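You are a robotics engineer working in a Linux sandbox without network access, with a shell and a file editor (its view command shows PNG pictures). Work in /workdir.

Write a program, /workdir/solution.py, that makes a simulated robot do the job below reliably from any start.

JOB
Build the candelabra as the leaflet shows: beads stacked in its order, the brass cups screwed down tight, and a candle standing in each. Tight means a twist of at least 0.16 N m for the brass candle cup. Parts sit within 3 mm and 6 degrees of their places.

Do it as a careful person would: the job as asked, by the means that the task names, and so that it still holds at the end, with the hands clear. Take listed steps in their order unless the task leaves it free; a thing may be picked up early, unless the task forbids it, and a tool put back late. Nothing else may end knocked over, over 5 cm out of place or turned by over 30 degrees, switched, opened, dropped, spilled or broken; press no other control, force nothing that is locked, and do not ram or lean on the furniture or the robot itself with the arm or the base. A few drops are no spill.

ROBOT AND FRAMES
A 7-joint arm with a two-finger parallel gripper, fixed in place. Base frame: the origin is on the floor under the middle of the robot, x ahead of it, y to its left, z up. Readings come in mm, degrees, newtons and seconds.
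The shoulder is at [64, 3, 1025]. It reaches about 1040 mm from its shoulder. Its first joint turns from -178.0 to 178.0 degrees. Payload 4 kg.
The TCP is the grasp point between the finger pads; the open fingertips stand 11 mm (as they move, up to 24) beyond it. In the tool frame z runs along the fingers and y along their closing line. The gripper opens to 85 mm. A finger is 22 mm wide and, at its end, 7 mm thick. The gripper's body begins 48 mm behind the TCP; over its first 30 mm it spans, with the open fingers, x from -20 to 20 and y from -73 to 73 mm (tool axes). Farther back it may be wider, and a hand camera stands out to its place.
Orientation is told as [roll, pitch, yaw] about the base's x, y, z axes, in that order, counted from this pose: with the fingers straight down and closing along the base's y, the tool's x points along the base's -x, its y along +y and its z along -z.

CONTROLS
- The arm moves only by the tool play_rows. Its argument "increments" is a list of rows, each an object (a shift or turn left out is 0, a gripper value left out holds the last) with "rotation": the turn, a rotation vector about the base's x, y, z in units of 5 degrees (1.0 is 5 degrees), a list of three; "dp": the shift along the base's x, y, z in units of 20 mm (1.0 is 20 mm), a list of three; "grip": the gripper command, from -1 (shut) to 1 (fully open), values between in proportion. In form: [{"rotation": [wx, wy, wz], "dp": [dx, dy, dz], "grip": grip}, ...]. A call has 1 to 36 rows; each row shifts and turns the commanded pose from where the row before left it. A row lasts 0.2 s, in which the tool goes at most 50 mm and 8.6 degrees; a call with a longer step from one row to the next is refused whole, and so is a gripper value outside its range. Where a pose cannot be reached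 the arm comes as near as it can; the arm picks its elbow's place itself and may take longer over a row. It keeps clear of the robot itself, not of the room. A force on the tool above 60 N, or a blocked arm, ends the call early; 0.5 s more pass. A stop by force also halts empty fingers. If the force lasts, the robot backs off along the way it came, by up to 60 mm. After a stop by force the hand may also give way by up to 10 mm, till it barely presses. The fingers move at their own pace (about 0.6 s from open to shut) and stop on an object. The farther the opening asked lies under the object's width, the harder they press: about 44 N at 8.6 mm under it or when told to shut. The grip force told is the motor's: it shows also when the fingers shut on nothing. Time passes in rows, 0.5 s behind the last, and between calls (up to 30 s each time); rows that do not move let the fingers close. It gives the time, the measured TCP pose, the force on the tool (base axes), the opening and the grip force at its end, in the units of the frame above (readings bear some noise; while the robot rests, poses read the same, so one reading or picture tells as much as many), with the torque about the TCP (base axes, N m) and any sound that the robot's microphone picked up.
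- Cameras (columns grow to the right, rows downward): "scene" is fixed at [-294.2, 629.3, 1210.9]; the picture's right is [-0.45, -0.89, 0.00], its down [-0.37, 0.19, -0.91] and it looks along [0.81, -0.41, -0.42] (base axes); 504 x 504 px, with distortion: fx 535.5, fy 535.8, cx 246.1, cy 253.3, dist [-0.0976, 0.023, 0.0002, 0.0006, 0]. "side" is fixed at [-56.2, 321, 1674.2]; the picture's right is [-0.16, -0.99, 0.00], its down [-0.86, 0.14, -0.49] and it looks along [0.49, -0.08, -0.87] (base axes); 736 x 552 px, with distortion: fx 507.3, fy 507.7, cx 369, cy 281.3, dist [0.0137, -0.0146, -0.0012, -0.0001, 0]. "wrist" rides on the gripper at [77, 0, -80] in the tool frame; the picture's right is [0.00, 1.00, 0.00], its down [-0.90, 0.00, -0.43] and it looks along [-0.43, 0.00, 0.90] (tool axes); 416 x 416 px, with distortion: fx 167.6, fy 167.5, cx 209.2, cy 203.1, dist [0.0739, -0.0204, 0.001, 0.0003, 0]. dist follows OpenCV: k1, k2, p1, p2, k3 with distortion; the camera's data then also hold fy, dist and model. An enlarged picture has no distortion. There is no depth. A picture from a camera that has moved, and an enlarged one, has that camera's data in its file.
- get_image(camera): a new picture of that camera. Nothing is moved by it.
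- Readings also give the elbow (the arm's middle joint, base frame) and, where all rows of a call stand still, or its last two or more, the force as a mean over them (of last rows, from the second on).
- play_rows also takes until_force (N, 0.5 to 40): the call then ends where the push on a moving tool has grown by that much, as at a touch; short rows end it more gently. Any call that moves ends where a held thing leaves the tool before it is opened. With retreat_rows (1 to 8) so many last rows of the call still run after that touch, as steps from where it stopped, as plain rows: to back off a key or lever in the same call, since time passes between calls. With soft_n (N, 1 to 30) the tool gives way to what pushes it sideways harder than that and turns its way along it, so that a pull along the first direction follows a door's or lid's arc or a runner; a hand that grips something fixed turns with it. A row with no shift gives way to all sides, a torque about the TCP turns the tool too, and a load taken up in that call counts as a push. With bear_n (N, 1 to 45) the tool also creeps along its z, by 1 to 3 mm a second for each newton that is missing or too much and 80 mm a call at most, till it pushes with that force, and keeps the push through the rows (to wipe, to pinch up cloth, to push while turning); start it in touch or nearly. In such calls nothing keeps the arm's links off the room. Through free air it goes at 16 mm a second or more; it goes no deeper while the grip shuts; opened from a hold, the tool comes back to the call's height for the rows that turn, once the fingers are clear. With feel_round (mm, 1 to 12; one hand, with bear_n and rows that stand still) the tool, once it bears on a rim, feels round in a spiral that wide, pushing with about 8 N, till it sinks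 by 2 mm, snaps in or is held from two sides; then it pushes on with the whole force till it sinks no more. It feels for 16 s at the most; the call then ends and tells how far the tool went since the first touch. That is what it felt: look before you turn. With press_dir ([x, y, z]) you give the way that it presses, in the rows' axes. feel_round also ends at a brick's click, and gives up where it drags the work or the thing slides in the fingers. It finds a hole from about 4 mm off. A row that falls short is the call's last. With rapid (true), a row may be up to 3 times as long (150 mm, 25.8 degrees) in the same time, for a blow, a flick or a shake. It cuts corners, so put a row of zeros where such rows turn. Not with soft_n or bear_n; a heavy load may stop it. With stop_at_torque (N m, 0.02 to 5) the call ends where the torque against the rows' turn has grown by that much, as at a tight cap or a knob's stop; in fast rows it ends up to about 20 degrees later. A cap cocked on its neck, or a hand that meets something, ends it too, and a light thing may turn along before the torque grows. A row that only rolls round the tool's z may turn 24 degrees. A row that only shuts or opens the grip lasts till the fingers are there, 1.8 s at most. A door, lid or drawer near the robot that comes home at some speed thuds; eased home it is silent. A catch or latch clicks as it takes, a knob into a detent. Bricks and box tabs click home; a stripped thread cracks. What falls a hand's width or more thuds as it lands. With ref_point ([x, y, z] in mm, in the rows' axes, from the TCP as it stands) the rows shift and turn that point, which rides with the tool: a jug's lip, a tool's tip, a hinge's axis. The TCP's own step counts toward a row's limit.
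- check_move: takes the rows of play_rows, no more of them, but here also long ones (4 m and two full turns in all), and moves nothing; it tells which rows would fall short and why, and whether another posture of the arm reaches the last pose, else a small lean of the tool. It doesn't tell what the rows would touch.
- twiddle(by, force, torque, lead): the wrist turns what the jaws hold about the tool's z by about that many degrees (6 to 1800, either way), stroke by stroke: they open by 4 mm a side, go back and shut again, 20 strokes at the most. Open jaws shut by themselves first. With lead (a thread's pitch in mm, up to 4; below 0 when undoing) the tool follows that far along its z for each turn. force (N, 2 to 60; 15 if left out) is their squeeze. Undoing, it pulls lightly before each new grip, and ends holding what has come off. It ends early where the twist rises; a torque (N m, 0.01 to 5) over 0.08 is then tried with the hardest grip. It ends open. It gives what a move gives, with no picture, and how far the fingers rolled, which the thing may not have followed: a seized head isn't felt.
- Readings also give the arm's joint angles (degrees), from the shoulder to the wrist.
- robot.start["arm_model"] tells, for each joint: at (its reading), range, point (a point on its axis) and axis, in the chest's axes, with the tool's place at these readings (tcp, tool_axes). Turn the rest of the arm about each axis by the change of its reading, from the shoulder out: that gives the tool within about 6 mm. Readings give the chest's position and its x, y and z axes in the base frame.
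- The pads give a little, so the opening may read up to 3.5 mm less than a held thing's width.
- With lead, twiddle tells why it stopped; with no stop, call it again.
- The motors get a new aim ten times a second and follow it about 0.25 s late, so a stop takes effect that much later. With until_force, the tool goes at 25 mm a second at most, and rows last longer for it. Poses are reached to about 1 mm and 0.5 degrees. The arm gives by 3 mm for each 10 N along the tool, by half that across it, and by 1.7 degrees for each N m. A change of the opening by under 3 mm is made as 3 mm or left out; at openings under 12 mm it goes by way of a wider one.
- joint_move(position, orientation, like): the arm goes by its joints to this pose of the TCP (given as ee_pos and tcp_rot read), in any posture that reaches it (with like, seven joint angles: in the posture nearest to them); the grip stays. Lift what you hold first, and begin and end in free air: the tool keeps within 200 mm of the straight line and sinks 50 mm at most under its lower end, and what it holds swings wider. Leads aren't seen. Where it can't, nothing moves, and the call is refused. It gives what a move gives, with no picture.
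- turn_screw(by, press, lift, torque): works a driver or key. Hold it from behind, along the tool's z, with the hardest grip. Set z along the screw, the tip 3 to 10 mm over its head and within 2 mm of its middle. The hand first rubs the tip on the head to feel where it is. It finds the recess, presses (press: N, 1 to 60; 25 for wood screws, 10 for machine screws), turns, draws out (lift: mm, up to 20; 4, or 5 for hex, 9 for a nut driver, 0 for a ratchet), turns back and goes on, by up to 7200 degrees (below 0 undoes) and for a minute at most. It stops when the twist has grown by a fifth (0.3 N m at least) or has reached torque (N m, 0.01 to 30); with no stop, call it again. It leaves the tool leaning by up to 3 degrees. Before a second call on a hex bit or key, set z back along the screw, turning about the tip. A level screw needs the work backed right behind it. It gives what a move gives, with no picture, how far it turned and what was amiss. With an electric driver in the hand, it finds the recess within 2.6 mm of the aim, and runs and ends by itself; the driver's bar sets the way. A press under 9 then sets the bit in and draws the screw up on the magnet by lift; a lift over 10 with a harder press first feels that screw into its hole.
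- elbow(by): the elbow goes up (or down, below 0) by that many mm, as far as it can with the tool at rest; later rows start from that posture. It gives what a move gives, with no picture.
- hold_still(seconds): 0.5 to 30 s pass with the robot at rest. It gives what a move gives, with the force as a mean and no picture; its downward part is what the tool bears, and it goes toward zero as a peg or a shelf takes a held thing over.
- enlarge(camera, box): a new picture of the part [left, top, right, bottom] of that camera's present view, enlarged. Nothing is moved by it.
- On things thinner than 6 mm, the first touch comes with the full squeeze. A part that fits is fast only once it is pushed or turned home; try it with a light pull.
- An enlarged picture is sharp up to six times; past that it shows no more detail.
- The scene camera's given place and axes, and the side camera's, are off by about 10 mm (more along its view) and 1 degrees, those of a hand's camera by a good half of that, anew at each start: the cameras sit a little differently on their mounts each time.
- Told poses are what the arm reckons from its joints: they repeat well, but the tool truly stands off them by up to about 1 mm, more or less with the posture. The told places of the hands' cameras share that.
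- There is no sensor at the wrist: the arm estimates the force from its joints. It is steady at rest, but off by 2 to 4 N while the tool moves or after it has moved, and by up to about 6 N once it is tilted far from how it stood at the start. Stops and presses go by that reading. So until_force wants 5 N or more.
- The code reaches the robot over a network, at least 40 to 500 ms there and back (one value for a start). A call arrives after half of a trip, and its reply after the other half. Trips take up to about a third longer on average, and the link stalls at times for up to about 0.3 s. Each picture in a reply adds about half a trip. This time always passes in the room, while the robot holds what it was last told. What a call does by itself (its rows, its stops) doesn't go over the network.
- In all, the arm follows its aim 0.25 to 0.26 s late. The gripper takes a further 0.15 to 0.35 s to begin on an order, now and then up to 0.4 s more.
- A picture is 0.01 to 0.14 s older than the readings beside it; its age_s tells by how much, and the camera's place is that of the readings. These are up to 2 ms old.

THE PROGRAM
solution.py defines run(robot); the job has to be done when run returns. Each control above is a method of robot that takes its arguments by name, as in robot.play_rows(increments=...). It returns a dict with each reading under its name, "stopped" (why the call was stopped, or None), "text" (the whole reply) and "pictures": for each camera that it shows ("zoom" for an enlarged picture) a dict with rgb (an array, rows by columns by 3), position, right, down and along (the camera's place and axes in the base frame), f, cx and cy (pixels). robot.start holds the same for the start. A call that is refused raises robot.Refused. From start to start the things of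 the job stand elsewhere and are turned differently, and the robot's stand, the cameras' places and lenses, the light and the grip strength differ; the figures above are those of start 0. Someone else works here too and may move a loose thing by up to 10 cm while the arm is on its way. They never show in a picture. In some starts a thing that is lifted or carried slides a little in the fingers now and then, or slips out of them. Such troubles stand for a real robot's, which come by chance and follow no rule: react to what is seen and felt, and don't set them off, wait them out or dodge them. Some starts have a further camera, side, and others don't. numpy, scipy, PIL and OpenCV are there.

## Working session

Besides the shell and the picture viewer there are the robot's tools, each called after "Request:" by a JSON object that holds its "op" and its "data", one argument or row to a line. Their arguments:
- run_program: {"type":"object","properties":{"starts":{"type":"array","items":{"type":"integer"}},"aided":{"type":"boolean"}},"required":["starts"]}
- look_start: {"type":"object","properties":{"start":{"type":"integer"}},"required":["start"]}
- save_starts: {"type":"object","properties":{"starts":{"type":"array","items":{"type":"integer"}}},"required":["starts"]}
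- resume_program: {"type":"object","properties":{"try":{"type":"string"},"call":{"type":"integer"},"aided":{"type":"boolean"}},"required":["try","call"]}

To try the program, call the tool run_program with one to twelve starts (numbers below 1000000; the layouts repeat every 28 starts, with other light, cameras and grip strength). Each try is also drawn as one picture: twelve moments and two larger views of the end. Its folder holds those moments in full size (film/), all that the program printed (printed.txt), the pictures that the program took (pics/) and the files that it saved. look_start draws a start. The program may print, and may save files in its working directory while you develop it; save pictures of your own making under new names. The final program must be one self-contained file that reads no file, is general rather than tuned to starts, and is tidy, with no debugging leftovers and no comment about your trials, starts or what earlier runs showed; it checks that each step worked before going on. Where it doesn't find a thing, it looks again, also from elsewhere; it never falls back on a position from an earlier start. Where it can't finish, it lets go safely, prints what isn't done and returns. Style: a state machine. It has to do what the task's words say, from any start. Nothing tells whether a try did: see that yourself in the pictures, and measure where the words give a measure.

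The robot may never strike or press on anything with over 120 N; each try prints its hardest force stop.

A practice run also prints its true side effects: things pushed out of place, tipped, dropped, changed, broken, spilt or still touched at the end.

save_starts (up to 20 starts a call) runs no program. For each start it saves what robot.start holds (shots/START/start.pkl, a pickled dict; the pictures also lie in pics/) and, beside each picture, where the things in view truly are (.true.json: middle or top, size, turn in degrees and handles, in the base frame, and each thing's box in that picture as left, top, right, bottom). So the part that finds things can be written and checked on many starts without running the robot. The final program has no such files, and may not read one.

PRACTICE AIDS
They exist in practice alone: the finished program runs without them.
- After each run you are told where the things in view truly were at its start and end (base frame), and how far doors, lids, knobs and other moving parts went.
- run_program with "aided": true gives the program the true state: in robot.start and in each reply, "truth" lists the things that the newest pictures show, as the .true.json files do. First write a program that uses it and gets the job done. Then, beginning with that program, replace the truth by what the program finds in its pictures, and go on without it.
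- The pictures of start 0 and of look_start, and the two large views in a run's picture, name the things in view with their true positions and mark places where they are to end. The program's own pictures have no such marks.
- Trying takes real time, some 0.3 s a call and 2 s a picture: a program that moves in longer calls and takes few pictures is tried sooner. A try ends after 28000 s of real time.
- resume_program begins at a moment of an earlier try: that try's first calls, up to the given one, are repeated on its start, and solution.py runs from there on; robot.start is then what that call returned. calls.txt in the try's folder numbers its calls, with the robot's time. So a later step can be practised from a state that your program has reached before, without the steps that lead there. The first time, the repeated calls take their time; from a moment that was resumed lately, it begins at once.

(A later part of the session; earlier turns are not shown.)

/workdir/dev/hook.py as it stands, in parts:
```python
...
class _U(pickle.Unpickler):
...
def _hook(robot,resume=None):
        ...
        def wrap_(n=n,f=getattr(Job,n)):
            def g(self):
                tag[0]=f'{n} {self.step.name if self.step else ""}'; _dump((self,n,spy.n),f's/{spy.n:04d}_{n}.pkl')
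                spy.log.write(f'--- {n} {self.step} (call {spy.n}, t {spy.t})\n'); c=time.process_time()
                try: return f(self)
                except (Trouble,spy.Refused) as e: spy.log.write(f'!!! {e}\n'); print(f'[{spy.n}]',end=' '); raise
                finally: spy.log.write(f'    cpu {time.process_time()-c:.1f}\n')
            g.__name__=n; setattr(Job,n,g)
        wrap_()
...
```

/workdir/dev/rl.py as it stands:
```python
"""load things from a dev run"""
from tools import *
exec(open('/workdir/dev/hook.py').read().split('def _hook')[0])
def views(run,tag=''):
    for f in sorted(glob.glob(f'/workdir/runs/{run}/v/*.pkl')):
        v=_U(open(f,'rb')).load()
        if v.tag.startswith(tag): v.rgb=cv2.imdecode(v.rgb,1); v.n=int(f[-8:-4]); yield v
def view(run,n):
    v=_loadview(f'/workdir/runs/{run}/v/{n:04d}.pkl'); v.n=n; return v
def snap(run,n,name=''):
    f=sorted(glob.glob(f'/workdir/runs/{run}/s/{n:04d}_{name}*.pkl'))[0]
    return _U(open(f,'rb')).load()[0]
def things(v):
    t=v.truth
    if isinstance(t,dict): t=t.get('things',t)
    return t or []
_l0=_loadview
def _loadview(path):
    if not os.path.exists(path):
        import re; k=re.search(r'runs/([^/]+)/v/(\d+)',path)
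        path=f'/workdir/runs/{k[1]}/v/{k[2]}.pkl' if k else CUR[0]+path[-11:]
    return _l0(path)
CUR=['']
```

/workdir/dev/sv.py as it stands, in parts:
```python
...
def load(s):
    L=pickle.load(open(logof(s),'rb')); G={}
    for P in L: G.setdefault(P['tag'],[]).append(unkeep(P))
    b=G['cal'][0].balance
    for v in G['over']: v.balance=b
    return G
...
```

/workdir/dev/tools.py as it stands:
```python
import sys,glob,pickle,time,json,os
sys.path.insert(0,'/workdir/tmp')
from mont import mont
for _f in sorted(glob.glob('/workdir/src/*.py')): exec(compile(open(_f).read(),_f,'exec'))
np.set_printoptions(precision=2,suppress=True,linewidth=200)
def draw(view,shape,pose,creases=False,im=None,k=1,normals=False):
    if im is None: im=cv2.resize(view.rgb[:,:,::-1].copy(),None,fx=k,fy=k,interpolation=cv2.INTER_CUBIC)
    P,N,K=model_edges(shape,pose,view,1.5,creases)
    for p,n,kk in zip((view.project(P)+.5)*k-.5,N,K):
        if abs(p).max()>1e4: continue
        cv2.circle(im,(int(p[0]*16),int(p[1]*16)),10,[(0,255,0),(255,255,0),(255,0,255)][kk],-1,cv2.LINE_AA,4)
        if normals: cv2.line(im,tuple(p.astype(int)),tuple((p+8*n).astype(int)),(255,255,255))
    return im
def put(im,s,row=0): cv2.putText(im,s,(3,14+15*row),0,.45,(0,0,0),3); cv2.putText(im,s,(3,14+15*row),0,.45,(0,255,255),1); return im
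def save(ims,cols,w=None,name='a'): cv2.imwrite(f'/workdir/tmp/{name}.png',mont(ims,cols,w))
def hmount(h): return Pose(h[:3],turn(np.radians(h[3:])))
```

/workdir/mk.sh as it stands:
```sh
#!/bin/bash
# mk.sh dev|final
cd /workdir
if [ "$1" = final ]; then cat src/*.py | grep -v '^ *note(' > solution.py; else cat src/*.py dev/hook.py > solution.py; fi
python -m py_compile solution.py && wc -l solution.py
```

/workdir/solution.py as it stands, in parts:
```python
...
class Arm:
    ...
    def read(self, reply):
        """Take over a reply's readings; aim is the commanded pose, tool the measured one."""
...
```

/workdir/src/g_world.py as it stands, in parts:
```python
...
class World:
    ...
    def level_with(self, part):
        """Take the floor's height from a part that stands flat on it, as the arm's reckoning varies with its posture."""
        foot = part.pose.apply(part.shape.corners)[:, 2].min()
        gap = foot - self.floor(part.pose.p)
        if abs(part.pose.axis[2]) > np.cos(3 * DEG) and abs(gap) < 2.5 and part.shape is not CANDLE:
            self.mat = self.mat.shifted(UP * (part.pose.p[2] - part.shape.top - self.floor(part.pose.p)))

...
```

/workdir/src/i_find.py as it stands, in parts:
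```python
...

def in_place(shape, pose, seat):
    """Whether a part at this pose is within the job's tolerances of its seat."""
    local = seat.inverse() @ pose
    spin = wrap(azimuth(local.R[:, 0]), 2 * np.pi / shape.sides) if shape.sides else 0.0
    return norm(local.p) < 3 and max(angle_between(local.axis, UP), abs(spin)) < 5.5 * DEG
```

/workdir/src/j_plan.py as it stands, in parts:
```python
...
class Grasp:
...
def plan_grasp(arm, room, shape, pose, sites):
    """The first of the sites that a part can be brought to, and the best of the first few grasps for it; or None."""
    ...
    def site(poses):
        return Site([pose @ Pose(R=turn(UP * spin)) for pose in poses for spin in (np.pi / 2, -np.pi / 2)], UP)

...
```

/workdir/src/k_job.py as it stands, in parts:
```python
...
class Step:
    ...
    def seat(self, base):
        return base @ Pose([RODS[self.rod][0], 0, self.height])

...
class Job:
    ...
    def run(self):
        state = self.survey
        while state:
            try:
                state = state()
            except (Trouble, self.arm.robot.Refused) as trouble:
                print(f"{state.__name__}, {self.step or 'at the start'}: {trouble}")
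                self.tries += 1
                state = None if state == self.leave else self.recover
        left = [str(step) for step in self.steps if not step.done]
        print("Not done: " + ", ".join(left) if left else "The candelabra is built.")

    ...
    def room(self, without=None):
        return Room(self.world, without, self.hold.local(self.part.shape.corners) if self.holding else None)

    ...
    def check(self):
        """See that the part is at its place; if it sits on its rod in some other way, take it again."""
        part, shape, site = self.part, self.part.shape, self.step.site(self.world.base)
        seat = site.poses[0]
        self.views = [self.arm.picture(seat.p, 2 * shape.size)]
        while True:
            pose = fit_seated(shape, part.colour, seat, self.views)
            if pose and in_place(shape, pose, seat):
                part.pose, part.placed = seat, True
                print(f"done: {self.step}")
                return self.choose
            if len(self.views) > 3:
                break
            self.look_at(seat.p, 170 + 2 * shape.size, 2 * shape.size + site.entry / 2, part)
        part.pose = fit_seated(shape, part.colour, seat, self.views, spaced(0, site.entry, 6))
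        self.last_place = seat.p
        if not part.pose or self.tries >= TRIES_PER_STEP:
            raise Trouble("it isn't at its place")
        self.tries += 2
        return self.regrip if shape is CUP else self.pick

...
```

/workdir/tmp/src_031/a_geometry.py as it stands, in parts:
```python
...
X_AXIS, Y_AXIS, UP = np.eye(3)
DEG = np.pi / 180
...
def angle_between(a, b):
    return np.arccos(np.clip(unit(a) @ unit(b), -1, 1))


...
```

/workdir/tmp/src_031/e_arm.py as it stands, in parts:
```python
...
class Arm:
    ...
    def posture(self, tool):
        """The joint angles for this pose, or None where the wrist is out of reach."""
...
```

```bash
cd /workdir; cat src/d_fit.py src/f_charts.py; ./mk.sh final; awk 'length>120{print FILENAME": "FNR": "length}' solution.py; python - <<'E'
import ast,re,collections
s=open('/workdir/solution.py').read(); t=ast.parse(s)
names=collections.Counter(re.findall(r'[A-Za-z_]\w*',s))
for n in ast.walk(t):
    if isinstance(n,(ast.FunctionDef,ast.ClassDef)) and names[n.name]<2: print('unused',n.name)
    if isinstance(n,ast.Attribute) and isinstance(n.ctx,ast.Store):
        if not any(isinstance(m,ast.Attribute) and m.attr==n.attr and isinstance(m.ctx,ast.Load) for m in ast.walk(t)): print('attr',n.attr)
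    if isinstance(n,ast.FunctionDef):
        st={m.id for m in ast.walk(n) if isinstance(m,ast.Name) and isinstance(m.ctx,ast.Store)}|{a.arg for a in n.args.args}
        ld={m.id for m in ast.walk(n) if isinstance(m,ast.Name) and isinstance(m.ctx,ast.Load)}
        if st-ld-{'_','self'}: print('local',n.name,st-ld-{'_','self'})
for n in t.body:
    if isinstance(n,ast.Assign):
        for m in ast.walk(n):
            if isinstance(m,ast.Name) and isinstance(m.ctx,ast.Store) and names[m.id]<2: print('const',m.id)
E
```

```text
# ----------------------------------------------------------------------------- fitting shapes to edges

OUTLINE, BORE, CREASE = range(3)


@dataclass
class Fit:
    pose: Pose
    score: float      # evidence for this pose, to compare it with others
    support: float    # the share of the visible outline that lies on an edge of the right colour


def silhouette(corners, view, step):
    """Evenly spread points on the outline of a convex piece, and the outline's direction at each."""
    hull = corners[cv2.convexHull(view.project(corners).astype(np.float32), returnPoints=False)[:, 0]]
    hull = np.r_[hull, hull[:1]]
    run = np.r_[0, np.cumsum(norm(np.diff(view.project(hull), axis=0)))]
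    count = int(np.clip(run[-1] / view.scale_at(corners.mean(0)) / step, 12, 200))
    at = (np.arange(count) + 0.5) * run[-1] / count
    i = np.searchsorted(run, at) - 1
    along = hull[i + 1] - hull[i]
    return hull[i] + along * ((at - run[i]) / (run[i + 1] - run[i]))[:, None], along


def model_edges(shape, pose, view, step, creases):
    """Points on the edges that the view should show: 3D points, outward pixel normals, kinds."""
    parts = [silhouette(pose.apply(piece), view, step) + (OUTLINE,) for piece in shape.pieces]
    eye = pose.local(view.pose.p)
    for radius, z, facing, dark in shape.holes:
        sight = unit(eye - z * UP)
        if sight[2] * facing > 0.35:
            points = ring(radius, z, int(np.clip(2 * np.pi * radius / step * 1.5, 10, 60)))
            if dark and sight[2] * facing < 0.7:
                points = points[points[:, :2] @ sight[:2] < 0.4 * radius]
            if not dark:
                mouth = points + (eye - points) * (shape.top - z) / (eye[2] - z)
                points = points[norm(mouth[:, :2]) < radius + 1 - 2 * (z < 0)]
            along = np.cross(UP, points) * -np.sign(sight[2])
            parts.append((pose.apply(points), along @ pose.R.T, BORE if dark else CREASE))
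    if creases:
        parts += [(pose.apply(p), a @ pose.R.T, CREASE) for p, a in prism_creases(shape, eye, step)]
    points = np.concatenate([p[0] for p in parts])
    tangents = unit(view.project(points + 0.01 * unit(np.concatenate([p[1] for p in parts]))) - view.project(points))
    kinds = np.concatenate([np.full(len(p[0]), p[2]) for p in parts])
    return points, tangents[:, ::-1] * [1, -1], kinds


def prism_creases(shape, eye, step):
    """The edges between those faces of a prism that both look toward the eye."""
    lower, upper = (shape.rings[0] + shape.rings[1]) / 2, (shape.rings[-1] + shape.rings[-2]) / 2
    normals = ring(1, 0, shape.sides)
    seen = np.einsum("ij,ij->i", normals, unit(eye - normals * shape.width / 2)) > 0.12
    rim = upper if eye[2] > 0 else lower
    lines = [(rim[k - 1], rim[k]) for k in range(shape.sides) if seen[k] and abs(eye[2]) > shape.top + 10]
    lines += [(lower[k - 1], upper[k - 1]) for k in range(shape.sides) if seen[k] and seen[k - 1]]
    for a, b in lines:
        t = spaced(0.12, 0.88, step / norm(b - a))[:, None]
        yield a + (b - a) * t, np.tile(b - a, (len(t), 1))


def edge_responses(view, colour, pixels, normals, kinds, offsets):
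    """How much each place along each normal looks like the edge that is sought there."""
    spots = pixels[:, None] + normals[:, None] * np.r_[offsets[0] + np.arange(-4, 0) * (offsets[1] - offsets[0]),
                                                        offsets,
                                                        offsets[-1] + np.arange(1, 5) * (offsets[1] - offsets[0])
                                                        ][None, :, None]
    rgb, like = sample(view.smooth(), spots), sample(view.likeness(colour), spots)
    grey = rgb.mean(-1)
    contrast = norm(rgb[:, 5:-3] - rgb[:, 3:-5]) / (grey[:, 5:-3] + grey[:, 3:-5] + 0.3)

    def sides(x):
        return (x[:, :-8] + x[:, 1:-7] + x[:, 2:-6]) / 3, (x[:, 8:] + x[:, 7:-1] + x[:, 6:-2]) / 3

    (like_in, like_out), (grey_in, grey_out) = sides(like), sides(grey)
    pale = colour in ("white", "wax")
    outline = like_in * (1 - like_out * (0.35 if pale else 0.6 if colour == "gold" else 0.9))
    bore = ramp(grey_in / (grey_out + 0.02), 0.92, 0.6) * (0.3 + 0.7 * like_out)
    gate = np.choose(kinds[:, None], [outline, bore, 0.7 * np.minimum(like_in, like_out)])
    return gate * contrast / (contrast + (0.03 if pale else 0.08)), contrast


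def edge_terms(shape, colour, pose, view, reach, hidden):
    """Per edge point: its miss in mm, its weight, its derivative by the pose, and how well it sits."""
    step = 2.0 if reach < 2 else 4.0
    points, normals, kinds = model_edges(shape, pose, view, step, colour == "white" and shape.sides)
    pixels = view.project(points)
    keep = view.inside(pixels, 5)
    if hidden:
        keep &= ~hidden(view, points)
    if keep.sum() < 4:
        return None
    points, normals, kinds, pixels = points[keep], normals[keep], kinds[keep], pixels[keep]
    scale = view.scale_at(pose.p)
    pitch = max(1.0, reach * scale / 14)
    half = int(np.ceil(reach * scale / pitch)) + 1
    offsets = np.arange(-half, half + 1) * pitch
    response, contrast = edge_responses(view, colour, pixels, normals, kinds, offsets)
    peaks = (contrast[:, 1:-1] >= contrast[:, :-2]) & (contrast[:, 1:-1] >= contrast[:, 2:])
    response = response[:, 1:-1] * peaks
    best = np.argmax(response * np.exp(-0.5 * (offsets[1:-1] / (reach * scale)) ** 2), 1)
    rows = np.arange(len(best))
    a, b, c = (contrast[rows, best + k] for k in range(3))
    miss = (offsets[best + 1] + pitch * np.clip(0.5 * (c - a) / (2 * b - a - c + 1e-9), -0.5, 0.5)) / scale
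    strength = response[rows, best]
    local = view.pose.local(points)
    slope = np.c_[normals, -np.einsum("ij,ij->i", normals, local[:, :2] / local[:, 2:])] @ view.pose.R.T
    slope *= (view.focal[0] / scale / local[:, 2])[:, None]
    jacobian = np.c_[slope, np.cross(points - pose.p, slope)]
    tolerance = max(0.3 * reach, 0.6 / scale)
    weight = step * strength / (1 + (miss / tolerance) ** 2)
    sits = strength * np.exp(-0.5 * (miss / (1.5 * tolerance)) ** 2)
    return miss, weight, jacobian, sits, kinds, step


def refine(shape, colour, pose, views, reaches, prior=None, hidden=None):
    """Slide the shape onto the pictures' edges, searching as far as each reach in turn.

    prior is (pose, 6 x 6 stiffness); hidden(view, points) tells which points can't be seen.
    """
    damping = np.diag([0.3] * 3 + [0.6 * shape.size ** 2] * 3)
    score = support = 0.0
    for reach in reaches:
        terms = [t for t in (edge_terms(shape, colour, pose, v, reach, hidden) for v in views) if t]
        if not terms:
            return Fit(pose, -np.inf, 0.0)
        miss, weight, jacobian, sits, kinds = (np.concatenate(x) for x in list(zip(*terms))[:5])
        normal = jacobian.T @ (jacobian * weight[:, None]) + damping * min(1.0, reach / 3)
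        pull = jacobian.T @ (weight * miss)
        if prior:
            normal = normal + prior[1]
            pull = pull - prior[1] @ pose.offset_from(prior[0])
        pose = pose.nudged(np.linalg.solve(normal, pull))
        support = np.mean(ramp(sits[kinds == OUTLINE], 0.1, 0.4)) if (kinds == OUTLINE).any() else 0.0
        score = terms[0][5] * np.sum((sits - 0.2) * np.choose(kinds, [1.0, 1.5, 0.7])) / len(views)
    return Fit(pose, score, support)


def best_fit(shape, colour, guesses, views, prior, hidden=None, reach=6.0):
    """Refine all guesses roughly and the most promising ones finely; prior(guess) gives each one's prior."""
    rough = [(refine(shape, colour, guess, views, (reach, reach, 4, 3, 2, 2), prior(guess), hidden), guess)
             for guess in guesses]
    rough.sort(key=lambda pair: -pair[0].score)
    fine = [refine(shape, colour, fit.pose, views, (2, 1.5, 1.5, 1, 1, 0.8, 0.8), prior(guess), hidden)
            for fit, guess in rough[:4]]
    return max(fine, key=lambda fit: fit.score)


def stiffness(pose, shift, rise, tilt, spin):
    """A prior for refine(): how far the pose may shift, rise, tilt and spin, as standard deviations."""
    return pose, np.diag(1 / np.square([shift, shift, rise, tilt, tilt, spin]))

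# ----------------------------------------------------------------------------- charts of the table

class Chart:
    """A square grid in the xy plane of a pose, on which pictures are laid."""

    def __init__(self, pose, half, step):
        self.pose, self.half, self.step = pose, half, step
        ticks = np.arange(-half, half + step / 2, step)
        x, y = np.meshgrid(ticks, ticks)
        self.points = pose.apply(np.dstack([x, y, np.zeros_like(x)]))

    def point(self, cells):
        flat = np.asarray(cells, float) * self.step - self.half
        return self.pose.apply(np.concatenate([flat, np.zeros_like(flat[..., :1])], -1))

    def blend(self, views, feature):
        """The mean of feature(view) over the views that see each cell, and their number."""
        total, count = 0.0, 0.0
        for view in views:
            pixels = view.project(self.points)
            seen = view.sees(pixels)
            total, count = total + seen * sample(feature(view), pixels), count + seen
        return np.float32(total / np.maximum(count, 1)), count

    def column(self, views, colour, heights):
        """How much of this colour stands over each cell, at these heights."""
        charts = [Chart(self.pose @ Pose(UP * height), self.half, self.step) for height in heights]
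        return np.mean([chart.blend(views, lambda view: view.likeness(colour))[0] for chart in charts], 0)

    def spots(self, image, radius, allowed, least, count):
        """The points of the strongest blobs of about this radius, among the allowed cells."""
        sharp, blurred = (cv2.GaussianBlur(image, (0, 0), k * radius / self.step) for k in (0.7, 1.8))
        contrast = sharp - blurred
        peaks = contrast == cv2.dilate(contrast, np.ones([int(30 / self.step) | 1] * 2))
        rows, columns = np.nonzero(peaks & allowed & (contrast > least))
        strongest = np.argsort(-contrast[rows, columns])[:count]
        return list(self.points[rows[strongest], columns[strongest]])

    def best_match(self, image, template, reach, yaws):
        """The pose and the response of template(along, across), a kernel, where it fits the image best."""
        x, y = np.meshgrid(*[np.arange(-int(reach / self.step), int(reach / self.step) + 1) * self.step] * 2)
        best = None
        for yaw in yaws:
            kernel = np.float32(template(x * np.cos(yaw) + y * np.sin(yaw), y * np.cos(yaw) - x * np.sin(yaw)))
            _, score, _, cell = cv2.minMaxLoc(cv2.filter2D(image, -1, kernel, borderType=cv2.BORDER_CONSTANT))
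            if best is None or score > best[1]:
                best = Pose(self.point(cell), self.pose.R @ turn(UP * yaw)), score
        return best

    def best_rectangle(self, image, size, band, yaws, depth=1000.0):
        """The rectangle that, down to depth from its edge, stands out most from a band round it."""
        def template(along, across):
            beyond = np.maximum(abs(along) - size[0] / 2, abs(across) - size[1] / 2)
            core, body, whole = (ramp(beyond - edge, self.step / 2, -self.step / 2) for edge in (-depth, 0, band))
            inner, outer = body - core, whole - body
            return inner / inner.sum() - outer / outer.sum()

        return self.best_match(image, template, norm(size) / 2 + 1.5 * band, yaws)

    def best_row(self, image, pitch, radius, yaws):
        """The row of three round spots that stands out most from rings round them."""
        def template(along, across):
            apart = np.min([np.hypot(along - k * pitch, across) for k in (-1, 0, 1)], 0)
            inner, outer = (np.exp(-0.5 * (apart / (k * radius)) ** 2) for k in (0.6, 1.5))
            return inner / inner.sum() - outer / outer.sum()

        return self.best_match(image, template, pitch + 4 * radius, yaws)


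def white_balance(views):
    """The gains that make the bright, plain surfaces in these pictures grey."""
    pixels = np.concatenate([view.rgb[::4, ::4].reshape(-1, 3) for view in views]).astype(float)
    brightest = pixels.max(1)
    plain = (pixels.min(1) > 0.72 * brightest) & (brightest < 250) & (brightest > np.percentile(brightest, 65))
    white = np.median(pixels[plain], 0)
    return white.mean() / white


def shade(view):
    """Each pixel's brightness as a share of the picture's white."""
    grey = view.smooth().mean(-1)
    return grey / np.percentile(grey[::4, ::4], 93)


def speckle(view):
    """High on the base's dark terrazzo."""
    grey = shade(view)
    mean = cv2.GaussianBlur(grey, (0, 0), 2.5)
    grain = cv2.GaussianBlur(norm(view.smooth() - cv2.GaussianBlur(view.smooth(), (0, 0), 1.5)), (0, 0), 1.5)
    return np.float32(ramp(grain / (mean + 0.05), 0.02, 0.08) * ramp(mean, 0.65, 0.5) * ramp(mean, 0.1, 0.2))


def matness(view):
    """High on the blue-grey mat."""
    grey, rgb = shade(view), view.smooth() + 0.01
    blueness = rgb[..., 2] / rgb[..., 0]
    return np.float32(ramp(grey, 0.88, 0.72) * ramp(grey, 0.18, 0.3) * ramp(blueness, 0.88, 1.0))


def paleness(view):
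    """High on white things, and higher still on a dark bore or crease among white."""
    rgb, grey = view.smooth(), shade(view)
    plain = ramp(np.ptp(rgb, axis=-1) / rgb.max(), 0.14, 0.07)
    side = int(14 * view.scale_at(view.subject)) | 1
    filled = cv2.morphologyEx(grey, cv2.MORPH_CLOSE, np.ones((side, side)))
    return np.float32(plain * ramp(filled, 0.7, 0.9) * (1 + 12 * (filled - grey)))


def colourfulness(view):
    rgb = view.smooth()
    chroma = rgb.max(-1) - rgb.min(-1)
    return cv2.GaussianBlur(chroma, (0, 0), 2) - cv2.GaussianBlur(chroma, (0, 0), 6)


def clutter_height(views, centre):
    """The height at which the coloured things in different pictures fall on each other."""
    def agreement(z):
        chart = Chart(Pose([centre[0], centre[1], z]), 1000, 10)
        layers = [chart.blend([view], features.get)[0] for view in views]
        return sum(np.sum(a * b) for a, b in itertools.combinations(layers, 2))

    features = {view: colourfulness(view) for view in views}
    return max(np.arange(centre[2] - 450, centre[2] - 100, 8), key=agreement)
2127 solution.py
solution.py: 864: 121
unused __matmul__
unused __str__
```

```bash
cd /workdir/dev; cat > t35.py <<'E'
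from rl import *
from rl import _U
for d in sorted(glob.glob('../runs/032_*')):
    run=d.split('/')[-1]; CUR[0]=d; out=[]
    for f in sorted(glob.glob(d+'/s/*_check.pkl')):
        job=_U(open(f,'rb')).load()[0]
        if not job.part.shape.sides: continue
        t=time.time(); site=job.step.site(job.world.base)
        plan=plan_grasp(job.arm,job.room(job.part),job.part.shape,site.poses[0],[site])
        out.append((job.part.name[0],int(job.placing.drop),plan and int(angle_between(plan[1].hold.axis,-UP)/DEG),round(time.time()-t)))
    print(run,out,flush=True)
E
python t35.py
```

```text
032_start30 [('p', 60, 19, 22), ('y', 0, 0, 1), ('g', 0, 0, 2), ('w', 1, 0, 2)]
032_start32 [('p', 52, 19, 14), ('y', 0, 0, 0), ('g', 3, 0, 2), ('w', 0, 0, 2)]
032_start44 [('p', 52, 19, 17), ('y', 0, 0, 1), ('g', 0, 0, 3), ('w', 0, 0, 2)]
032_start45 [('p', 52, 19, 13), ('y', 0, 9, 1), ('g', 1, 0, 2), ('w', 0, 9, 2)]
032_start48 [('p', 60, 19, 15), ('y', 0, 0, 1), ('g', 13, 0, 2), ('w', 0, 0, 2)]
032_start49 [('p', 52, 19, 14), ('y', 0, 0, 1), ('g', 0, 0, 2), ('w', 0, 0, 2)]
032_start50 [('p', 52, 19, 17), ('y', 0, 0, 1), ('g', 6, 0, 2), ('w', 0, 0, 2)]
032_start53 [('p', 52, 19, 15), ('y', 0, 9, 1), ('g', 3, 0, 2), ('w', 0, 9, 2)]
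032_start54 [('p', 52, 19, 11), ('y', 0, 9, 1), ('g', 6, 9, 2), ('w', 0, 9, 2)]
032_start55 [('p', 52, 19, 15), ('y', 0, 0, 0), ('g', 13, 0, 2), ('g', 0, 0, 2), ('w', 0, 0, 2)]
```

```bash
cd /workdir; python - <<'E'
def sub(f,a,b,n=1):
    s=open(f).read(); assert s.count(a)==n,(f,a,s.count(a)); open(f,'w').write(s.replace(a,b))
A='src/e_arm.py'; P='src/j_plan.py'; J='src/k_job.py'; W='src/g_world.py'; F='src/i_find.py'; D='src/d_fit.py'
sub(D,'''    spots = pixels[:, None] + normals[:, None] * np.r_[offsets[0] + np.arange(-4, 0) * (offsets[1] - offsets[0]),
                                                        offsets,
                                                        offsets[-1] + np.arange(1, 5) * (offsets[1] - offsets[0])
                                                        ][None, :, None]
''','''    padded = np.pad(offsets, 4, "reflect", reflect_type="odd")
    spots = pixels[:, None] + normals[:, None] * padded[:, None]
''')
sub(W,'''        """Take the floor's height from a part that stands flat on it, as the arm's reckoning varies with its posture."""''',
'''        """Take the floor's height from a part that stands flat on it; the arm's reckoning varies with its posture."""''')
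sub(F,'''def in_place(shape, pose, seat):
    """Whether a part at this pose is within the job's tolerances of its seat."""''','''def in_place(shape, pose, seat, leeway):
    """Whether a part at this pose is within 3 mm of its seat, and tilted or turned by less than leeway."""''')
sub(F,'abs(spin)) < 5.5 * DEG','abs(spin)) < leeway')
sub(J,'if pose and in_place(shape, pose, seat):','if pose and in_place(shape, pose, seat, min(4.5 + self.tries / 4, 6) * DEG):')
sub(J,'''            except (Trouble, self.arm.robot.Refused) as trouble:
''','''            except Exception as trouble:    # a refused call or a fit that breaks down is mended like any Trouble
''')
sub('dev/hook.py',"""print(f'[{spy.n}]',end=' '); raise
""","""print(f'[{spy.n}]',end=' '); raise
                except Exception: spy.log.write('!!! BUG '+traceback.format_exc()); print('BUG',traceback.format_exc()[-600:]); raise
""")
import numpy as np
o=np.arange(-2,3)*1.5; print(np.pad(o,4,'reflect',reflect_type='odd'))
E
./mk.sh final; awk 'length>120{print FILENAME": "FNR": "length}' solution.py; ./mk.sh dev
```

```text
[-9.  -7.5 -6.  -4.5 -3.  -1.5  0.   1.5  3.   4.5  6.   7.5  9. ]
2125 solution.py
2218 solution.py
```

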